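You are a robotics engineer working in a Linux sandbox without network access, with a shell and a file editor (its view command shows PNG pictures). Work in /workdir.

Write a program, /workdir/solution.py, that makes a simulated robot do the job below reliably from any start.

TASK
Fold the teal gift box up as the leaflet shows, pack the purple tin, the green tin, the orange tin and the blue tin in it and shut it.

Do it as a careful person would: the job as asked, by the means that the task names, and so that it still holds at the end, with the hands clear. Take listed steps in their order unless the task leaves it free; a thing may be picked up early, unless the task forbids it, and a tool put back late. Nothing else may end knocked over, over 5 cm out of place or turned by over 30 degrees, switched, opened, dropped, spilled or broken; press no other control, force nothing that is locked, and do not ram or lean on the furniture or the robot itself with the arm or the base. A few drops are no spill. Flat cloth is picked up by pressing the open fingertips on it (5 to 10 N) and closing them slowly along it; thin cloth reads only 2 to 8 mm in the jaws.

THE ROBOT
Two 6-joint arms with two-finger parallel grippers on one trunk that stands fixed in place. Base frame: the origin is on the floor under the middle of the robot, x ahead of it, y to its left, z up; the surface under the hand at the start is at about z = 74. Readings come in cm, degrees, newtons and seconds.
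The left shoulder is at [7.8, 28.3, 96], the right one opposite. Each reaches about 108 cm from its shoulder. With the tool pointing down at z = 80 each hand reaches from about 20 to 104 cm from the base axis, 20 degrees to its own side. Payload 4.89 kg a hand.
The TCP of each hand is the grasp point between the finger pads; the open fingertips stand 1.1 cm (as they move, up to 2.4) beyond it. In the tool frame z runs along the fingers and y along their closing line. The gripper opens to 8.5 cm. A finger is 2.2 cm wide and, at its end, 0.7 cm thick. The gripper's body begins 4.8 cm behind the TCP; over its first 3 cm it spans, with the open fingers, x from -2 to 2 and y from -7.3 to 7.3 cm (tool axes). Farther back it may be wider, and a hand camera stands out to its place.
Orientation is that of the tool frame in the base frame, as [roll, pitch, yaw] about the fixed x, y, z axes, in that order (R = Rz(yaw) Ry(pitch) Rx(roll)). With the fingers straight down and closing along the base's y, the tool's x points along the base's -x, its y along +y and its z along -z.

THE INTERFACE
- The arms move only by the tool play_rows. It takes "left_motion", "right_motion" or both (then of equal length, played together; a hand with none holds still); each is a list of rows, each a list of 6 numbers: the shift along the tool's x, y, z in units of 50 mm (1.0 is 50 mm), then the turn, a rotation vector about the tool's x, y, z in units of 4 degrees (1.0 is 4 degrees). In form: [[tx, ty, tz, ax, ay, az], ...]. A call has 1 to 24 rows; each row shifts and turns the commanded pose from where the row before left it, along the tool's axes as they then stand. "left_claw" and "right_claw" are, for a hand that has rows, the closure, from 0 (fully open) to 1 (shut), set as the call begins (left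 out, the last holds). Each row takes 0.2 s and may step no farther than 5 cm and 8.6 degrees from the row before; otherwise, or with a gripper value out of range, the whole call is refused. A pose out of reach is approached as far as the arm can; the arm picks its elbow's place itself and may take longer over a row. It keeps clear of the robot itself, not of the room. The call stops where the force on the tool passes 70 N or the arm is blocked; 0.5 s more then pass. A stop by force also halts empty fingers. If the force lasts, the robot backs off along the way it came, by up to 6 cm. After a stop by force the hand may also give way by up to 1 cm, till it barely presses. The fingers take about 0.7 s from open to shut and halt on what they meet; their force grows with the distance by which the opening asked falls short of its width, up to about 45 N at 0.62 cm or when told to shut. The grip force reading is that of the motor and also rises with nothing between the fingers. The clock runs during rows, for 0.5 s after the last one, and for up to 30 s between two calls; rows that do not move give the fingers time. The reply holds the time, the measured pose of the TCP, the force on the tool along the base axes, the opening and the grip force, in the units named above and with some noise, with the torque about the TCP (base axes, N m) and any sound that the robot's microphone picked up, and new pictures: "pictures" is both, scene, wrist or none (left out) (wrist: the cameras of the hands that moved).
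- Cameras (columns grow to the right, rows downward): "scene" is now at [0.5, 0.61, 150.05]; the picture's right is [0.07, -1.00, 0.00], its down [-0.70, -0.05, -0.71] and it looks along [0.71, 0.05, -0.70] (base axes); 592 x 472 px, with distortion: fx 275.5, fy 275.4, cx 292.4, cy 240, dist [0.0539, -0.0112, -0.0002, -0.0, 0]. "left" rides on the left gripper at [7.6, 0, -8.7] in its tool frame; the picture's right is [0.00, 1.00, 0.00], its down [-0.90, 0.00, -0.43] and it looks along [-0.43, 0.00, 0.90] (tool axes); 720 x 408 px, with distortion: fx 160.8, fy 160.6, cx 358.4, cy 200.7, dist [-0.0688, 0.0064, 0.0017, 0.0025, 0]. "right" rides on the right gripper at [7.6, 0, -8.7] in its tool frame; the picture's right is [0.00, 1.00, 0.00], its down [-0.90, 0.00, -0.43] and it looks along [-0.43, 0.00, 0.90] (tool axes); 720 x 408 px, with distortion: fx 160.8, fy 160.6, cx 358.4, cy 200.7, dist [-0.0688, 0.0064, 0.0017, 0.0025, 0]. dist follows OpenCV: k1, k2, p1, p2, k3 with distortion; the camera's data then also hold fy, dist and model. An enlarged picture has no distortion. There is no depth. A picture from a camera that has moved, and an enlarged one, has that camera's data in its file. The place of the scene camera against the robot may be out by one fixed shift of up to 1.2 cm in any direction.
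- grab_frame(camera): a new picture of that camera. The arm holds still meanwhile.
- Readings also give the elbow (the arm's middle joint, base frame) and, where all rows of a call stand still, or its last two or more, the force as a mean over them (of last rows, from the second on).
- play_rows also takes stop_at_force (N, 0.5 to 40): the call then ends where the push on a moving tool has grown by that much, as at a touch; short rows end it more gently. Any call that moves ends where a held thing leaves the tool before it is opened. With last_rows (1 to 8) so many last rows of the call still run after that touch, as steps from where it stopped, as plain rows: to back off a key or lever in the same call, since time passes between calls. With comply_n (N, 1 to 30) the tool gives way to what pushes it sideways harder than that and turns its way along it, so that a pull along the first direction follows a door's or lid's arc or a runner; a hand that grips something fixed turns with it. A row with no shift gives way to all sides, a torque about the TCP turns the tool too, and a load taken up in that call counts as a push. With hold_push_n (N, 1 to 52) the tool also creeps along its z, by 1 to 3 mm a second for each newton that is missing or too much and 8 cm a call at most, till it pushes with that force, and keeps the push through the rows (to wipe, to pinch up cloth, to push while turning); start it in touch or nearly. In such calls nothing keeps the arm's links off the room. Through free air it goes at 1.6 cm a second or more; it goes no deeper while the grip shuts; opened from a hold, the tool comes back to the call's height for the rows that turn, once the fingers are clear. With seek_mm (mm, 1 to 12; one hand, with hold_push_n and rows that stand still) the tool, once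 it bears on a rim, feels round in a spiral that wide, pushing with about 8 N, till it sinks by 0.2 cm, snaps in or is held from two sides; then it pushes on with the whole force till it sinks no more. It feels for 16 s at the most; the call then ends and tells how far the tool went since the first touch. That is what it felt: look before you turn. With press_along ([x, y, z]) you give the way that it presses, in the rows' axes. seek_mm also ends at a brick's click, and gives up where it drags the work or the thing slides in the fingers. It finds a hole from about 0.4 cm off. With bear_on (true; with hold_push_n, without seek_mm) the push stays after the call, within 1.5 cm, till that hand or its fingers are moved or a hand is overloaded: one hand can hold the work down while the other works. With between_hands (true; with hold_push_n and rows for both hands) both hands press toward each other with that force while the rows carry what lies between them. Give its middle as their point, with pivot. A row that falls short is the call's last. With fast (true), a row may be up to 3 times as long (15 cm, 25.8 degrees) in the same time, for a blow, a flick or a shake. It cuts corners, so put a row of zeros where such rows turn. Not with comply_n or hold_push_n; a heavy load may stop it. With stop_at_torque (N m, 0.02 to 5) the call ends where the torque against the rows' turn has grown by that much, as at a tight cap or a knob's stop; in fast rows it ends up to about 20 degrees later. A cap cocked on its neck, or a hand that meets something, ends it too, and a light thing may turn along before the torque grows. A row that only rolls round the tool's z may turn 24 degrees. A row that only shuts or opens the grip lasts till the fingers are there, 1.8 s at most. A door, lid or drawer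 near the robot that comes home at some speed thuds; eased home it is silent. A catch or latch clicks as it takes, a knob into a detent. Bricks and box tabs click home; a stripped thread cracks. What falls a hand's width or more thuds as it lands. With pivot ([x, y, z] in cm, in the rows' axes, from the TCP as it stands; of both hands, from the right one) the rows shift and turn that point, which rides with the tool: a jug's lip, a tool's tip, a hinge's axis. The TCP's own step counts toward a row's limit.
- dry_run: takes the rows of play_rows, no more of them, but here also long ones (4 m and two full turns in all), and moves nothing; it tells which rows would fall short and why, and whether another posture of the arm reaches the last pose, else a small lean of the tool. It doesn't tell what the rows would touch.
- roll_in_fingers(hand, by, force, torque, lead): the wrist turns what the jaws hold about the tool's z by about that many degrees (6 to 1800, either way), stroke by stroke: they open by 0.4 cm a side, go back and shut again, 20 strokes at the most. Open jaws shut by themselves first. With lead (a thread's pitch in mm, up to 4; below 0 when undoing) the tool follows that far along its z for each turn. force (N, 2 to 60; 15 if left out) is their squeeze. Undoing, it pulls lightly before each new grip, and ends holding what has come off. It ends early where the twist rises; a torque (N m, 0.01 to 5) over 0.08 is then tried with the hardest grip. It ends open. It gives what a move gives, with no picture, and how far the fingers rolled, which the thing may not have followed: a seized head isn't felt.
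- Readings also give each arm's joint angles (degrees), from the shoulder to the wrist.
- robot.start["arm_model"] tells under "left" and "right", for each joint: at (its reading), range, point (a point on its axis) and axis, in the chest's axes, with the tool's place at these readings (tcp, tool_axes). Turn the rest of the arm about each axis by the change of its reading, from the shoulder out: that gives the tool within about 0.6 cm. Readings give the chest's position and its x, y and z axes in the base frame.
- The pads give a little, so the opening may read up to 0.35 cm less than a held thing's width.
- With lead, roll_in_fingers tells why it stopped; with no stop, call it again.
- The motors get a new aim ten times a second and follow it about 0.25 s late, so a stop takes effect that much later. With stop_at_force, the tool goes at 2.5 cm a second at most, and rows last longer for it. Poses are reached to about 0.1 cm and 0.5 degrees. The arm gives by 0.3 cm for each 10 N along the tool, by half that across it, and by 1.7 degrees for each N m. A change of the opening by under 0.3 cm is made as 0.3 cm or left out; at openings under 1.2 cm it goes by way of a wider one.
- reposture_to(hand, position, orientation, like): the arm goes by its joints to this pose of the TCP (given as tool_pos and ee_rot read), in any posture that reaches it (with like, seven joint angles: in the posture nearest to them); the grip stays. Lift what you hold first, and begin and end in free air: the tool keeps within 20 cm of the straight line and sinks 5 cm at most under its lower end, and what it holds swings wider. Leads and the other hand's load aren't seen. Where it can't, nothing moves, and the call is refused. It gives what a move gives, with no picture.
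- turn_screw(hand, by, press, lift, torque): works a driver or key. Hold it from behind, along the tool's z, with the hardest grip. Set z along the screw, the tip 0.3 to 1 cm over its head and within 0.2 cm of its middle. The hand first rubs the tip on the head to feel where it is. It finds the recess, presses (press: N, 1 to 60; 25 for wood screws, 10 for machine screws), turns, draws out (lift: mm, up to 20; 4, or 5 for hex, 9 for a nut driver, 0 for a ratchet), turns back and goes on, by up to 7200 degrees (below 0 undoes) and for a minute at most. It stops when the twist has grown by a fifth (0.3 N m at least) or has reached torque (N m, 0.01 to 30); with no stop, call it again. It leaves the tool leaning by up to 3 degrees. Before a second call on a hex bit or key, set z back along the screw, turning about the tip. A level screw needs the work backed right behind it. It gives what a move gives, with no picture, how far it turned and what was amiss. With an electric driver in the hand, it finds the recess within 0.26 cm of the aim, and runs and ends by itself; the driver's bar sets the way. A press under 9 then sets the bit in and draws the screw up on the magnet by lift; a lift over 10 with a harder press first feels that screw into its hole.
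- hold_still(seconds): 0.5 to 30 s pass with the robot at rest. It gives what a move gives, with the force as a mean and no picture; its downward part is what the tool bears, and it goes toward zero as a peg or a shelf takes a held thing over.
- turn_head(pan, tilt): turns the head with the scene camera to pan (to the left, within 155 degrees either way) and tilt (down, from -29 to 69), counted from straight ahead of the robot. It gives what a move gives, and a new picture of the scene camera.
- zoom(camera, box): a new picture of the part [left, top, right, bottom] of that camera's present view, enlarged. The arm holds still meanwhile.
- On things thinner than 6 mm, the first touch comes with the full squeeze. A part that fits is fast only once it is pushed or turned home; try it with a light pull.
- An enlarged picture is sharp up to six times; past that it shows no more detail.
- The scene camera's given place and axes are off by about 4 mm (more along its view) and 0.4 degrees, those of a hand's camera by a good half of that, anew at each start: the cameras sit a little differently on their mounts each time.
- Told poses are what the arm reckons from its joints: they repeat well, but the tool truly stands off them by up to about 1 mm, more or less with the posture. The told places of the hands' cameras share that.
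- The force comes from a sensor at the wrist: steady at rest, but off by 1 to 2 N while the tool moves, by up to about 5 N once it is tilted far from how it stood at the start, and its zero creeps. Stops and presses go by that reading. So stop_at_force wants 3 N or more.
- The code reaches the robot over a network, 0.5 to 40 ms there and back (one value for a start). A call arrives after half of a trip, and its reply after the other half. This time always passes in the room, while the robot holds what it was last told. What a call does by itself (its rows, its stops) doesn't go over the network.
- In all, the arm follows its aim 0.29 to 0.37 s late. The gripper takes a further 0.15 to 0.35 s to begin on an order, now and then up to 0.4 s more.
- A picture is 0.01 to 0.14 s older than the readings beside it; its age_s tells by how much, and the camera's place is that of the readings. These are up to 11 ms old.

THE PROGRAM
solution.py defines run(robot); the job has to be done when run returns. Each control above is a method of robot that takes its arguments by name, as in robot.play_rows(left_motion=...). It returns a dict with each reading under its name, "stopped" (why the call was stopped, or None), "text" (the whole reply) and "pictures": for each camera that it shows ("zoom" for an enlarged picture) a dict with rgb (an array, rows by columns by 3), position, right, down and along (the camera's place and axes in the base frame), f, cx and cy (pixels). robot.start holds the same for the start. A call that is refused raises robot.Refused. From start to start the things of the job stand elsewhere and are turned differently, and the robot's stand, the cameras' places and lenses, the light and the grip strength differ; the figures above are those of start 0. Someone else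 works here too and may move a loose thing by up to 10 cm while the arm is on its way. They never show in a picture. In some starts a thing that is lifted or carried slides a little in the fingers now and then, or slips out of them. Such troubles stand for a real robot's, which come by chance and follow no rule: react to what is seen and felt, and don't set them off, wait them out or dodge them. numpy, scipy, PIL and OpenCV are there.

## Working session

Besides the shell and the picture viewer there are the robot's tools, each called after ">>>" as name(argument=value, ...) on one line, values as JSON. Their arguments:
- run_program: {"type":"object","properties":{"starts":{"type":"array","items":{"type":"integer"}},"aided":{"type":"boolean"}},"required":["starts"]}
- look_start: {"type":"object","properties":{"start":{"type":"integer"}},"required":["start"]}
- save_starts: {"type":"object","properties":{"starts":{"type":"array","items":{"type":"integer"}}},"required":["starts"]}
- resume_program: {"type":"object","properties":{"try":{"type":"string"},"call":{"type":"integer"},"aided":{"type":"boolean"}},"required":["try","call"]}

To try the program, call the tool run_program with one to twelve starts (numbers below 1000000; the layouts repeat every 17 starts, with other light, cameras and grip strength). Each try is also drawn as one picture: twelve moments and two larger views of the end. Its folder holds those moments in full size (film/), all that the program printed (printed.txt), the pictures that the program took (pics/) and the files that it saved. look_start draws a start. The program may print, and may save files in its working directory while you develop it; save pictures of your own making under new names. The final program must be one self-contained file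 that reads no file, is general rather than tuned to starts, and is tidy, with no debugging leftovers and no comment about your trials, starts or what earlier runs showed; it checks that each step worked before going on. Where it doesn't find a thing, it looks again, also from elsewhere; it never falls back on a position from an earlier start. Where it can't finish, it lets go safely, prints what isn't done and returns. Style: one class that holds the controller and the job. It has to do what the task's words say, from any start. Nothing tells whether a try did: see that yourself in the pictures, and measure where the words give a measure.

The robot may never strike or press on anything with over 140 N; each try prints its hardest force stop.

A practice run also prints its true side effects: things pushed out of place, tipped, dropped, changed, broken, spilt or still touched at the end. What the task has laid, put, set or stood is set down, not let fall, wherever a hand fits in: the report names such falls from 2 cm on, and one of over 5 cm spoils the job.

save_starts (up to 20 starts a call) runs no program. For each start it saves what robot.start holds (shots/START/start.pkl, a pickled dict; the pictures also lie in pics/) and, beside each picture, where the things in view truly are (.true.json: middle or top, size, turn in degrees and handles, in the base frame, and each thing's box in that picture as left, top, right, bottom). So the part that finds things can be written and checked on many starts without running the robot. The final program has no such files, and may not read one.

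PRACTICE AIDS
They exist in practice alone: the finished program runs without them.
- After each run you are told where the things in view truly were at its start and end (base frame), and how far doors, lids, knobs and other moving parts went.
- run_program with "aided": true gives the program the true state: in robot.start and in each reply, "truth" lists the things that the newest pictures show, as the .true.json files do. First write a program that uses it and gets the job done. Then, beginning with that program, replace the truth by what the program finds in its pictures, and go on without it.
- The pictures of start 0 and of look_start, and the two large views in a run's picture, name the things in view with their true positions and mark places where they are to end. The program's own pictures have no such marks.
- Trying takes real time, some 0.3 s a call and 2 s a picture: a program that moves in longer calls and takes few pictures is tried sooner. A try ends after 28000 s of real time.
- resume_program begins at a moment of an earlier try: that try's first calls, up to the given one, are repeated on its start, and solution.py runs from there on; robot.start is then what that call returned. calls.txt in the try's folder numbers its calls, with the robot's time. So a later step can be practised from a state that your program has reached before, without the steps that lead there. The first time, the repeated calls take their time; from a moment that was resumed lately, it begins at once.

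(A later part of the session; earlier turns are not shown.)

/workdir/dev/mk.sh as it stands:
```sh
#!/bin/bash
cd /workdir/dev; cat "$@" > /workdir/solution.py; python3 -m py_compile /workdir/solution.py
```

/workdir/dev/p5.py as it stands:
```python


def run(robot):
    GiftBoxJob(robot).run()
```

>>> run_program(starts=[227,225,257,258,233,248,247,224], aided=true)

```text
start 227: the program ran to its end; ended at 677 s after 318 calls; force stops 0; side effects: none; picture: runs/096_start227/film.png
truly, at the start (base frame, cm): teal gift box middle [75.9, -8.5, 74.1], turned -12.0 degrees; purple tin middle [87.0, -31.4, 75.1], turned 160.0 degrees; teal gift box inside top [75.9, -8.3, 74.3], turned -12.0 degrees; green tin middle [78.2, 30.9, 75.1], turned -116.0 degrees; orange tin middle [81.7, -48.0, 75.1], turned 165.0 degrees; blue tin middle [89.3, 31.8, 75.1], turned -173.0 degrees; teal gift box left front ear middle [63.5, -17.1, 74.1], turned to -0.0 degrees (shut 90.0, open 0.0); teal gift box inner wall middle [72.5, -23.9, 74.1], turned to 0.0 degrees (shut 90.0, open 0.0); teal gift box wall top middle [73.1, -21.5, 74.1], turned to 0.0 degrees (shut 90.0, open 0.0); teal gift box front wall middle [73.6, -19.1, 74.1], turned to -0.0 degrees (shut 90.0, open 0.0); teal gift box left side middle [65.8, -6.3, 74.1], turned to 0.0 degrees (shut 90.0, open 0.0); teal gift box left lid wing middle [71.2, 14.4, 74.1], turned to 0.0 degrees (shut 90.0, open 0.0); teal gift box right front ear middle [83.6, -21.5, 74.1], turned to -0.0 degrees (shut 90.0, open 0.0); teal gift box left back ear middle [68.1, 4.2, 74.1], turned to 0.0 degrees (shut 90.0, open 0.0); teal gift box right side middle [86.0, -10.7, 74.1], turned to 0.0 degrees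 (shut 90.0, open 0.0); teal gift box lid middle [80.3, 12.2, 74.1], turned to 0.0 degrees (shut 90.0, open 0.0)
truly, at the end (base frame, cm): teal gift box middle [76.6, -6.9, 74.1], turned 0.0 degrees; purple tin middle [79.7, -9.8, 75.4], turned 108.0 degrees; orange tin middle [73.4, -10.0, 75.4], turned -146.0 degrees; blue tin middle [73.2, -3.4, 75.4], turned 148.0 degrees
truly, parts that move: teal gift box left front ear turns from 90 (shut) to 0 (open) degrees: -0 at the start, -13.7 to 159.5 on the way, 89.5 at the end; teal gift box inner wall turns from 90 (shut) to 0 (open) degrees: 0 at the start, 0 to 107.5 on the way, 88.2 at the end; teal gift box wall top turns from 90 (shut) to 0 (open) degrees: 0 at the start, 0 to 97.8 on the way, 92.4 at the end; teal gift box front wall turns from 90 (shut) to 0 (open) degrees: -0 at the start, -0.2 to 92.5 on the way, 89.4 at the end; teal gift box left side turns from 90 (shut) to 0 (open) degrees: 0 at the start, 0 to 140.9 on the way, 89.6 at the end; teal gift box left lid wing turns from 90 (shut) to 0 (open) degrees: 0 at the start, 0 to 162.4 on the way, 95.8 at the end; teal gift box right front ear turns from 90 (shut) to 0 (open) degrees: -0 at the start, -21.1 to 161.2 on the way, 89.5 at the end; teal gift box left back ear turns from 90 (shut) to 0 (open) degrees: 0 at the start, -13.6 to 149.8 on the way, 89.3 at the end
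The box is folded, packed and shut.
nS90 fS90 nFe90 fFe90 FW89 WT92 IW88 nBe89 fBe86 nW96 fW97 fl83 BW87 lid95

start 225: the program ran to its end; ended at 678 s after 313 calls; force stops 0; side effects: none; picture: runs/096_start225/film.png
truly, at the start (base frame, cm): teal gift box middle [77.3, -8.7, 74.1], turned -1.0 degrees; purple tin middle [77.5, -34.4, 75.1], turned -49.0 degrees; teal gift box inside top [77.3, -8.6, 74.3], turned -1.0 degrees; green tin middle [66.2, 30.0, 75.1], turned 141.0 degrees; orange tin middle [91.8, -32.5, 75.1], turned -51.0 degrees; blue tin middle [75.7, 42.9, 75.1], turned -109.0 degrees; teal gift box left front ear middle [66.8, -19.5, 74.1], turned to -0.0 degrees (shut 90.0, open 0.0); teal gift box left lid wing middle [68.4, 12.9, 74.1], turned to 0.0 degrees (shut 90.0, open 0.0); teal gift box inner wall middle [76.9, -24.5, 74.1], turned to 0.0 degrees (shut 90.0, open 0.0); teal gift box wall top middle [77.0, -22.1, 74.1], turned to 0.0 degrees (shut 90.0, open 0.0); teal gift box front wall middle [77.1, -19.6, 74.1], turned to -0.0 degrees (shut 90.0, open 0.0); teal gift box left side middle [67.0, -8.5, 74.1], turned to 0.0 degrees (shut 90.0, open 0.0); teal gift box left back ear middle [67.2, 2.2, 74.1], turned to 0.0 degrees (shut 90.0, open 0.0); teal gift box lid middle [77.8, 12.4, 74.1], turned to 0.0 degrees (shut 90.0, open 0.0); teal gift box right front ear middle [87.3, -20.0, 74.1], turned to -0.0 degrees (shut 90.0, open 0.0); teal gift box lid flap middle [78.0, 22.2, 74.1], turned to 0.0 degrees (shut 90.0, open 0.0)
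truly, at the end (base frame, cm): teal gift box middle [71.4, -6.9, 74.1], turned -2.0 degrees; teal gift box inside top [71.4, -6.7, 74.3], turned -2.0 degrees; orange tin middle [68.2, -9.9, 75.4], turned -14.0 degrees; blue tin middle [68.5, -3.7, 75.4], turned -157.0 degrees
truly, parts that move: teal gift box left front ear turns from 90 (shut) to 0 (open) degrees: -0 at the start, -13.5 to 160.1 on the way, 89.5 at the end; teal gift box left lid wing turns from 90 (shut) to 0 (open) degrees: 0 at the start, 0 to 158.8 on the way, 93.8 at the end; teal gift box inner wall turns from 90 (shut) to 0 (open) degrees: 0 at the start, 0 to 107.7 on the way, 88.9 at the end; teal gift box wall top turns from 90 (shut) to 0 (open) degrees: 0 at the start, 0 to 97.4 on the way, 91.7 at the end; teal gift box front wall turns from 90 (shut) to 0 (open) degrees: -0 at the start, -0.2 to 92.6 on the way, 89.4 at the end; teal gift box left side turns from 90 (shut) to 0 (open) degrees: 0 at the start, 0 to 140.8 on the way, 89.6 at the end; teal gift box left back ear turns from 90 (shut) to 0 (open) degrees: 0 at the start, -13.5 to 151 on the way, 89.4 at the end; teal gift box lid turns from 90 (shut) to 0 (open) degrees: 0 at the start, -0.5 to 95 on the way, 95 at the end
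The box is folded, packed and shut.
nS90 fS90 nFe90 fFe90 FW89 WT92 IW89 nBe89 fBe89 nW94 fW96 fl83 BW87 lid95

start 257: the program ran to its end; ended at 814 s after 399 calls; force stops 0; side effects: none; picture: runs/096_start257/film.png
truly, at the start (base frame, cm): teal gift box middle [74.0, -7.3, 74.1], turned -22.0 degrees; purple tin middle [88.2, -24.9, 75.1], turned -138.0 degrees; teal gift box inside top [74.0, -7.1, 74.3], turned -22.0 degrees; green tin middle [65.0, 29.0, 75.1], turned 8.0 degrees; orange tin middle [77.4, -37.9, 75.1], turned -88.0 degrees; blue tin middle [74.0, 30.8, 75.1], turned 146.0 degrees; teal gift box inner wall middle [68.0, -21.9, 74.1], turned to 0.0 degrees (shut 90.0, open 0.0); teal gift box left front ear middle [60.3, -13.6, 74.1], turned to -0.0 degrees (shut 90.0, open 0.0); teal gift box left lid wing middle [73.4, 16.1, 74.1], turned to 0.0 degrees (shut 90.0, open 0.0); teal gift box wall top middle [68.9, -19.6, 74.1], turned to 0.0 degrees (shut 90.0, open 0.0); teal gift box front wall middle [69.9, -17.3, 74.1], turned to -0.0 degrees (shut 90.0, open 0.0); teal gift box lid flap middle [85.6, 21.4, 74.1], turned to 0.0 degrees (shut 90.0, open 0.0); teal gift box lid middle [81.9, 12.3, 74.1], turned to 0.0 degrees (shut 90.0, open 0.0); teal gift box left back ear middle [68.5, 6.6, 74.1], turned to 0.0 degrees (shut 90.0, open 0.0); teal gift box right front ear middle [79.3, -21.4, 74.1], turned to -0.0 degrees (shut 90.0, open 0.0); teal gift box left side middle [64.4, -3.4, 74.1], turned to 0.0 degrees (shut 90.0, open 0.0)
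truly, at the end (base frame, cm): teal gift box middle [71.9, -7.0, 74.1], turned -1.0 degrees; purple tin middle [75.2, -10.2, 75.4], turned 165.0 degrees; teal gift box inside top [71.9, -6.9, 74.3], turned -1.0 degrees; orange tin middle [68.6, -9.8, 75.4], turned -48.0 degrees; blue tin middle [68.8, -3.8, 75.4], turned 119.0 degrees
truly, parts that move: teal gift box inner wall turns from 90 (shut) to 0 (open) degrees: 0 at the start, 0 to 108.8 on the way, 89.6 at the end; teal gift box left front ear turns from 90 (shut) to 0 (open) degrees: -0 at the start, -22.3 to 161.2 on the way, 89.5 at the end; teal gift box left lid wing turns from 90 (shut) to 0 (open) degrees: 0 at the start, -0.1 to 158 on the way, 92.8 at the end; teal gift box wall top turns from 90 (shut) to 0 (open) degrees: 0 at the start, 0 to 96.6 on the way, 89.5 at the end; teal gift box front wall turns from 90 (shut) to 0 (open) degrees: -0 at the start, -0.2 to 92.9 on the way, 89.3 at the end; teal gift box lid flap turns from 90 (shut) to 0 (open) degrees: 0 at the start, 0 to 98.2 on the way, 84.4 at the end; teal gift box lid turns from 90 (shut) to 0 (open) degrees: 0 at the start, -0.6 to 95.1 on the way, 95.1 at the end; teal gift box left back ear turns from 90 (shut) to 0 (open) degrees: 0 at the start, -22.3 to 151.5 on the way, 89.4 at the end
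The box is folded, packed and shut.
nS90 fS89 nFe90 fFe90 FW89 WT90 IW90 nBe89 fBe85 nW93 fW94 fl84 BW87 lid95

start 258: the program ran to its end; ended at 663 s after 314 calls; force stops 0; side effects: none; picture: runs/096_start258/film.png
truly, at the start (base frame, cm): teal gift box middle [71.8, -8.5, 74.1], turned -13.0 degrees; purple tin middle [61.8, -35.0, 75.1], turned 94.0 degrees; teal gift box inside top [71.8, -8.3, 74.3], turned -13.0 degrees; green tin middle [78.5, 32.1, 75.1], turned -63.0 degrees; orange tin middle [86.6, -34.6, 75.1], turned -85.0 degrees; blue tin middle [89.0, 24.0, 75.1], turned -32.0 degrees; teal gift box left front ear middle [59.2, -16.8, 74.1], turned to -0.0 degrees (shut 90.0, open 0.0); teal gift box inner wall middle [68.1, -23.8, 74.1], turned to 0.0 degrees (shut 90.0, open 0.0); teal gift box wall top middle [68.7, -21.4, 74.1], turned to -0.0 degrees (shut 90.0, open 0.0); teal gift box front wall middle [69.3, -19.0, 74.1], turned to -0.0 degrees (shut 90.0, open 0.0); teal gift box left lid wing middle [67.7, 14.5, 74.1], turned to 0.0 degrees (shut 90.0, open 0.0); teal gift box lid flap middle [79.0, 21.6, 74.1], turned to 0.0 degrees (shut 90.0, open 0.0); teal gift box left side middle [61.8, -6.1, 74.1], turned to 0.0 degrees (shut 90.0, open 0.0); teal gift box right front ear middle [79.2, -21.6, 74.1], turned to -0.0 degrees (shut 90.0, open 0.0); teal gift box lid middle [76.7, 12.1, 74.1], turned to 0.0 degrees (shut 90.0, open 0.0); teal gift box left back ear middle [64.3, 4.4, 74.1], turned to 0.0 degrees (shut 90.0, open 0.0)
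truly, at the end (base frame, cm): teal gift box middle [71.6, -6.7, 74.1], turned 1.0 degrees; purple tin middle [75.0, -10.0, 75.4], turned 43.0 degrees; teal gift box inside top [71.6, -6.6, 74.3], turned 1.0 degrees; green tin middle [74.7, -3.3, 75.4], turned -10.0 degrees; orange tin middle [68.7, -9.5, 75.4], turned -44.0 degrees; blue tin middle [68.2, -3.4, 75.4], turned -63.0 degrees
truly, parts that move: teal gift box left front ear turns from 90 (shut) to 0 (open) degrees: -0 at the start, -19.1 to 160.7 on the way, 89.5 at the end; teal gift box inner wall turns from 90 (shut) to 0 (open) degrees: 0 at the start, 0 to 109.1 on the way, 88.5 at the end; teal gift box wall top turns from 90 (shut) to 0 (open) degrees: -0 at the start, -0 to 97.8 on the way, 90.5 at the end; teal gift box front wall turns from 90 (shut) to 0 (open) degrees: -0 at the start, -0.2 to 92.8 on the way, 89.3 at the end; teal gift box left lid wing turns from 90 (shut) to 0 (open) degrees: 0 at the start, 0 to 155.7 on the way, 91 at the end; teal gift box lid flap turns from 90 (shut) to 0 (open) degrees: 0 at the start, 0 to 94.9 on the way, 84.5 at the end; teal gift box left side turns from 90 (shut) to 0 (open) degrees: 0 at the start, 0 to 142.8 on the way, 89.6 at the end; teal gift box right front ear turns from 90 (shut) to 0 (open) degrees: -0 at the start, -20.4 to 160.9 on the way, 89.5 at the end
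The box is folded, packed and shut.
nS90 fS90 nFe90 fFe90 FW89 WT90 IW88 nBe89 fBe85 nW91 fW94 fl84 BW87 lid95

start 233: the program ran to its end; ended at 752 s after 352 calls; force stops 0; side effects: none; picture: runs/096_start233/film.png
truly, at the start (base frame, cm): teal gift box middle [76.9, -22.6, 74.1], turned -2.0 degrees; purple tin middle [64.6, -40.5, 75.1], turned 178.0 degrees; teal gift box inside top [76.9, -22.4, 74.3], turned -2.0 degrees; green tin middle [85.1, 28.3, 75.1], turned -171.0 degrees; orange tin middle [88.0, -47.3, 75.1], turned 124.0 degrees; blue tin middle [68.3, 15.5, 75.1], turned -41.0 degrees; teal gift box left lid wing middle [68.2, -0.9, 74.1], turned to 0.0 degrees (shut 90.0, open 0.0); teal gift box left front ear middle [66.3, -33.3, 74.1], turned to -0.0 degrees (shut 90.0, open 0.0); teal gift box left back ear middle [67.0, -11.5, 74.1], turned to 0.0 degrees (shut 90.0, open 0.0); teal gift box left side middle [66.6, -22.3, 74.1], turned to 0.0 degrees (shut 90.0, open 0.0); teal gift box lid flap middle [77.9, 8.4, 74.1], turned to 0.0 degrees (shut 90.0, open 0.0); teal gift box lid middle [77.6, -1.5, 74.1], turned to 0.0 degrees (shut 90.0, open 0.0); teal gift box wall top middle [76.5, -35.9, 74.1], turned to -0.0 degrees (shut 90.0, open 0.0); teal gift box inner wall middle [76.5, -38.3, 74.1], turned to 0.0 degrees (shut 90.0, open 0.0); teal gift box front wall middle [76.6, -33.4, 74.1], turned to -0.0 degrees (shut 90.0, open 0.0); teal gift box back wall middle [77.3, -11.8, 74.1], turned to -0.0 degrees (shut 90.0, open 0.0)
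truly, at the end (base frame, cm): teal gift box middle [76.6, -7.0, 74.1], turned -3.0 degrees; purple tin middle [79.8, -10.5, 75.4], turned 144.0 degrees; orange tin middle [73.1, -9.8, 75.4], turned 170.0 degrees; blue tin middle [73.5, -3.7, 75.4], turned -64.0 degrees
truly, parts that move: teal gift box left lid wing turns from 90 (shut) to 0 (open) degrees: 0 at the start, 0 to 161.3 on the way, 95.3 at the end; teal gift box left front ear turns from 90 (shut) to 0 (open) degrees: -0 at the start, -20.9 to 161.7 on the way, 89.5 at the end; teal gift box left back ear turns from 90 (shut) to 0 (open) degrees: 0 at the start, -20.8 to 152.2 on the way, 89.4 at the end; teal gift box left side turns from 90 (shut) to 0 (open) degrees: 0 at the start, 0 to 143.4 on the way, 89.6 at the end; teal gift box lid flap turns from 90 (shut) to 0 (open) degrees: 0 at the start, 0 to 95 on the way, 84.5 at the end; teal gift box lid turns from 90 (shut) to 0 (open) degrees: 0 at the start, -0.9 to 95 on the way, 95 at the end; teal gift box wall top turns from 90 (shut) to 0 (open) degrees: -0 at the start, -0 to 97.3 on the way, 89.8 at the end; teal gift box inner wall turns from 90 (shut) to 0 (open) degrees: 0 at the start, 0 to 108 on the way, 89.2 at the end
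The box is folded, packed and shut.
nS90 fS90 nFe90 fFe90 FW89 WT90 IW89 nBe89 fBe85 nW95 fW98 fl84 BW87 lid95

start 248: the program ran to its end; ended at 649 s after 311 calls; force stops 0; side effects: none; picture: runs/096_start248/film.png
truly, at the start (base frame, cm): teal gift box middle [74.5, -9.8, 74.1], turned 9.0 degrees; purple tin middle [76.1, -33.7, 75.1], turned -42.0 degrees; teal gift box inside top [74.5, -9.6, 74.3], turned 9.0 degrees; green tin middle [87.7, 28.7, 75.1], turned 72.0 degrees; orange tin middle [87.8, -34.6, 75.1], turned 175.0 degrees; blue tin middle [90.6, 18.8, 75.1], turned -74.0 degrees; teal gift box left front ear middle [66.0, -22.2, 74.1], turned to -0.0 degrees (shut 90.0, open 0.0); teal gift box inner wall middle [76.8, -25.4, 74.1], turned to 0.0 degrees (shut 90.0, open 0.0); teal gift box wall top middle [76.5, -22.9, 74.1], turned to 0.0 degrees (shut 90.0, open 0.0); teal gift box left side middle [64.3, -11.3, 74.1], turned to 0.0 degrees (shut 90.0, open 0.0); teal gift box front wall middle [76.1, -20.5, 74.1], turned to -0.0 degrees (shut 90.0, open 0.0); teal gift box left lid wing middle [62.0, 10.0, 74.1], turned to 0.0 degrees (shut 90.0, open 0.0); teal gift box lid flap middle [69.9, 20.8, 74.1], turned to 0.0 degrees (shut 90.0, open 0.0); teal gift box lid middle [71.3, 11.1, 74.1], turned to 0.0 degrees (shut 90.0, open 0.0); teal gift box left back ear middle [62.7, -0.7, 74.1], turned to 0.0 degrees (shut 90.0, open 0.0); teal gift box right front ear middle [86.3, -19.2, 74.1], turned to -0.0 degrees (shut 90.0, open 0.0)
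truly, at the end (base frame, cm): teal gift box middle [71.3, -7.0, 74.1], turned 1.0 degrees; purple tin middle [74.5, -9.9, 75.4], turned -93.0 degrees; teal gift box inside top [71.3, -6.9, 74.3], turned 1.0 degrees; green tin middle [74.3, -3.7, 75.4], turned 127.0 degrees; orange tin middle [68.0, -10.2, 75.4], turned -145.0 degrees; blue tin middle [67.9, -3.6, 75.4], turned -88.0 degrees
truly, parts that move: teal gift box left front ear turns from 90 (shut) to 0 (open) degrees: -0 at the start, -12.6 to 160.5 on the way, 89.5 at the end; teal gift box inner wall turns from 90 (shut) to 0 (open) degrees: 0 at the start, 0 to 102.1 on the way, 88 at the end; teal gift box wall top turns from 90 (shut) to 0 (open) degrees: 0 at the start, 0 to 97.5 on the way, 91.1 at the end; teal gift box left side turns from 90 (shut) to 0 (open) degrees: 0 at the start, 0 to 140.4 on the way, 89.5 at the end; teal gift box front wall turns from 90 (shut) to 0 (open) degrees: -0 at the start, -0.2 to 92.9 on the way, 89.3 at the end; teal gift box left lid wing turns from 90 (shut) to 0 (open) degrees: 0 at the start, 0 to 163.3 on the way, 95.9 at the end; teal gift box lid flap turns from 90 (shut) to 0 (open) degrees: 0 at the start, 0 to 96.9 on the way, 84.5 at the end; teal gift box lid turns from 90 (shut) to 0 (open) degrees: 0 at the start, -0.7 to 95.1 on the way, 95.1 at the end
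The box is folded, packed and shut.
nS90 fS89 nFe90 fFe90 FW89 WT91 IW88 nBe89 fBe84 nW96 fW98 fl84 BW87 lid95

start 247: the program ran to its end; ended at 671 s after 316 calls; force stops 0; side effects: none; picture: runs/096_start247/film.png
truly, at the start (base frame, cm): teal gift box middle [73.8, 3.3, 74.1], turned 172.0 degrees; purple tin middle [80.6, -37.0, 75.1], turned 118.0 degrees; teal gift box inside top [73.8, 3.1, 74.3], turned 172.0 degrees; green tin middle [77.3, 30.3, 75.1], turned -110.0 degrees; orange tin middle [68.4, -39.8, 75.1], turned 86.0 degrees; blue tin middle [95.5, 27.4, 75.1], turned -130.0 degrees; teal gift box right front ear middle [65.1, 15.6, 74.1], turned to -0.0 degrees (shut 90.0, open 0.0); teal gift box lid flap middle [69.5, -27.4, 74.1], turned to 0.0 degrees (shut 90.0, open 0.0); teal gift box right lid wing middle [61.6, -16.6, 74.1], turned to 0.0 degrees (shut 90.0, open 0.0); teal gift box right side middle [63.6, 4.7, 74.1], turned to 0.0 degrees (shut 90.0, open 0.0); teal gift box inner wall middle [76.0, 18.9, 74.1], turned to 0.0 degrees (shut 90.0, open 0.0); teal gift box wall top middle [75.6, 16.5, 74.1], turned to -0.0 degrees (shut 90.0, open 0.0); teal gift box front wall middle [75.3, 14.0, 74.1], turned to -0.0 degrees (shut 90.0, open 0.0); teal gift box lid middle [70.9, -17.6, 74.1], turned to 0.0 degrees (shut 90.0, open 0.0); teal gift box right back ear middle [62.1, -6.0, 74.1], turned to 0.0 degrees (shut 90.0, open 0.0); teal gift box left lid wing middle [80.1, -19.2, 74.1], turned to 0.0 degrees (shut 90.0, open 0.0)
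truly, at the end (base frame, cm): teal gift box middle [71.9, 7.0, 74.1], turned -180.0 degrees; purple tin middle [74.9, 3.7, 75.4], turned 70.0 degrees; teal gift box inside top [71.9, 6.9, 74.3], turned -180.0 degrees; green tin middle [75.0, 10.0, 75.4], turned -56.0 degrees; orange tin middle [68.6, 3.7, 75.4], turned 129.0 degrees; blue tin middle [68.4, 10.1, 75.4], turned -166.0 degrees
truly, parts that move: teal gift box right front ear turns from 90 (shut) to 0 (open) degrees: -0 at the start, -20.4 to 161.8 on the way, 89.5 at the end; teal gift box lid flap turns from 90 (shut) to 0 (open) degrees: 0 at the start, 0 to 96.5 on the way, 84.5 at the end; teal gift box right lid wing turns from 90 (shut) to 0 (open) degrees: 0 at the start, 0 to 160.1 on the way, 94.2 at the end; teal gift box right side turns from 90 (shut) to 0 (open) degrees: 0 at the start, 0 to 143.2 on the way, 89.6 at the end; teal gift box inner wall turns from 90 (shut) to 0 (open) degrees: 0 at the start, 0 to 108.5 on the way, 88.7 at the end; teal gift box wall top turns from 90 (shut) to 0 (open) degrees: -0 at the start, -0 to 97.6 on the way, 90.4 at the end; teal gift box front wall turns from 90 (shut) to 0 (open) degrees: -0 at the start, -0.2 to 93.9 on the way, 89.3 at the end; teal gift box lid turns from 90 (shut) to 0 (open) degrees: 0 at the start, -0.6 to 95.1 on the way, 95.1 at the end
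The box is folded, packed and shut.
nS90 fS90 nFe90 fFe90 FW89 WT90 IW89 nBe89 fBe89 nW94 fW95 fl84 BW87 lid95

start 224: the program ran to its end; ended at 699 s after 328 calls; force stops 0; side effects: none; picture: runs/096_start224/film.png
truly, at the start (base frame, cm): teal gift box middle [71.8, -8.5, 74.1], turned -13.0 degrees; purple tin middle [61.8, -35.0, 75.1], turned 94.0 degrees; teal gift box inside top [71.8, -8.3, 74.3], turned -13.0 degrees; green tin middle [78.5, 32.1, 75.1], turned -63.0 degrees; orange tin middle [86.6, -34.6, 75.1], turned -85.0 degrees; blue tin middle [89.0, 24.0, 75.1], turned -32.0 degrees; teal gift box left lid wing middle [67.7, 14.5, 74.1], turned to 0.0 degrees (shut 90.0, open 0.0); teal gift box left back ear middle [64.3, 4.4, 74.1], turned to 0.0 degrees (shut 90.0, open 0.0); teal gift box inner wall middle [68.1, -23.8, 74.1], turned to 0.0 degrees (shut 90.0, open 0.0); teal gift box wall top middle [68.7, -21.4, 74.1], turned to -0.0 degrees (shut 90.0, open 0.0); teal gift box lid middle [76.7, 12.1, 74.1], turned to 0.0 degrees (shut 90.0, open 0.0); teal gift box lid flap middle [79.0, 21.7, 74.1], turned to 0.0 degrees (shut 90.0, open 0.0); teal gift box front wall middle [69.3, -19.0, 74.1], turned to -0.0 degrees (shut 90.0, open 0.0); teal gift box right front ear middle [79.3, -21.6, 74.1], turned to -0.0 degrees (shut 90.0, open 0.0); teal gift box back wall middle [74.3, 2.1, 74.1], turned to -0.0 degrees (shut 90.0, open 0.0); teal gift box left front ear middle [59.2, -16.8, 74.1], turned to -0.0 degrees (shut 90.0, open 0.0)
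truly, at the end (base frame, cm): teal gift box middle [71.9, -6.8, 74.1], turned -1.0 degrees; purple tin middle [75.1, -10.0, 75.4], turned 41.0 degrees; teal gift box inside top [71.9, -6.7, 74.3], turned -1.0 degrees; green tin middle [75.5, -3.3, 75.4], turned -12.0 degrees; orange tin middle [68.7, -9.8, 75.4], turned -46.0 degrees; blue tin middle [69.0, -3.7, 75.4], turned -65.0 degrees
truly, parts that move: teal gift box left lid wing turns from 90 (shut) to 0 (open) degrees: 0 at the start, 0 to 159 on the way, 93.5 at the end; teal gift box left back ear turns from 90 (shut) to 0 (open) degrees: 0 at the start, -12.7 to 148 on the way, 89.4 at the end; teal gift box inner wall turns from 90 (shut) to 0 (open) degrees: 0 at the start, 0 to 109.4 on the way, 90.4 at the end; teal gift box wall top turns from 90 (shut) to 0 (open) degrees: -0 at the start, -0 to 91.3 on the way, 88.6 at the end; teal gift box lid turns from 90 (shut) to 0 (open) degrees: 0 at the start, -0.7 to 95.1 on the way, 95.1 at the end; teal gift box lid flap turns from 90 (shut) to 0 (open) degrees: 0 at the start, 0 to 95.6 on the way, 84.4 at the end; teal gift box front wall turns from 90 (shut) to 0 (open) degrees: -0 at the start, -0.2 to 93.7 on the way, 89.3 at the end; teal gift box right front ear turns from 90 (shut) to 0 (open) degrees: -0 at the start, -20.8 to 160.8 on the way, 89.5 at the end
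The box is folded, packed and shut.
nS90 fS90 nFe90 fFe90 FW89 WT89 IW90 nBe89 fBe86 nW94 fW94 fl84 BW87 lid95
```

```bash
cd /workdir/dev && ./mk.sh p1.py p2.py p3.py p4.py p5.py && cd .. && wc solution.py && python -m py_compile solution.py && echo ok; grep -n "truth\|open(\|pickle\|imwrite" solution.py | head
```

```text
 1511  9210 76698 solution.py
ok
```

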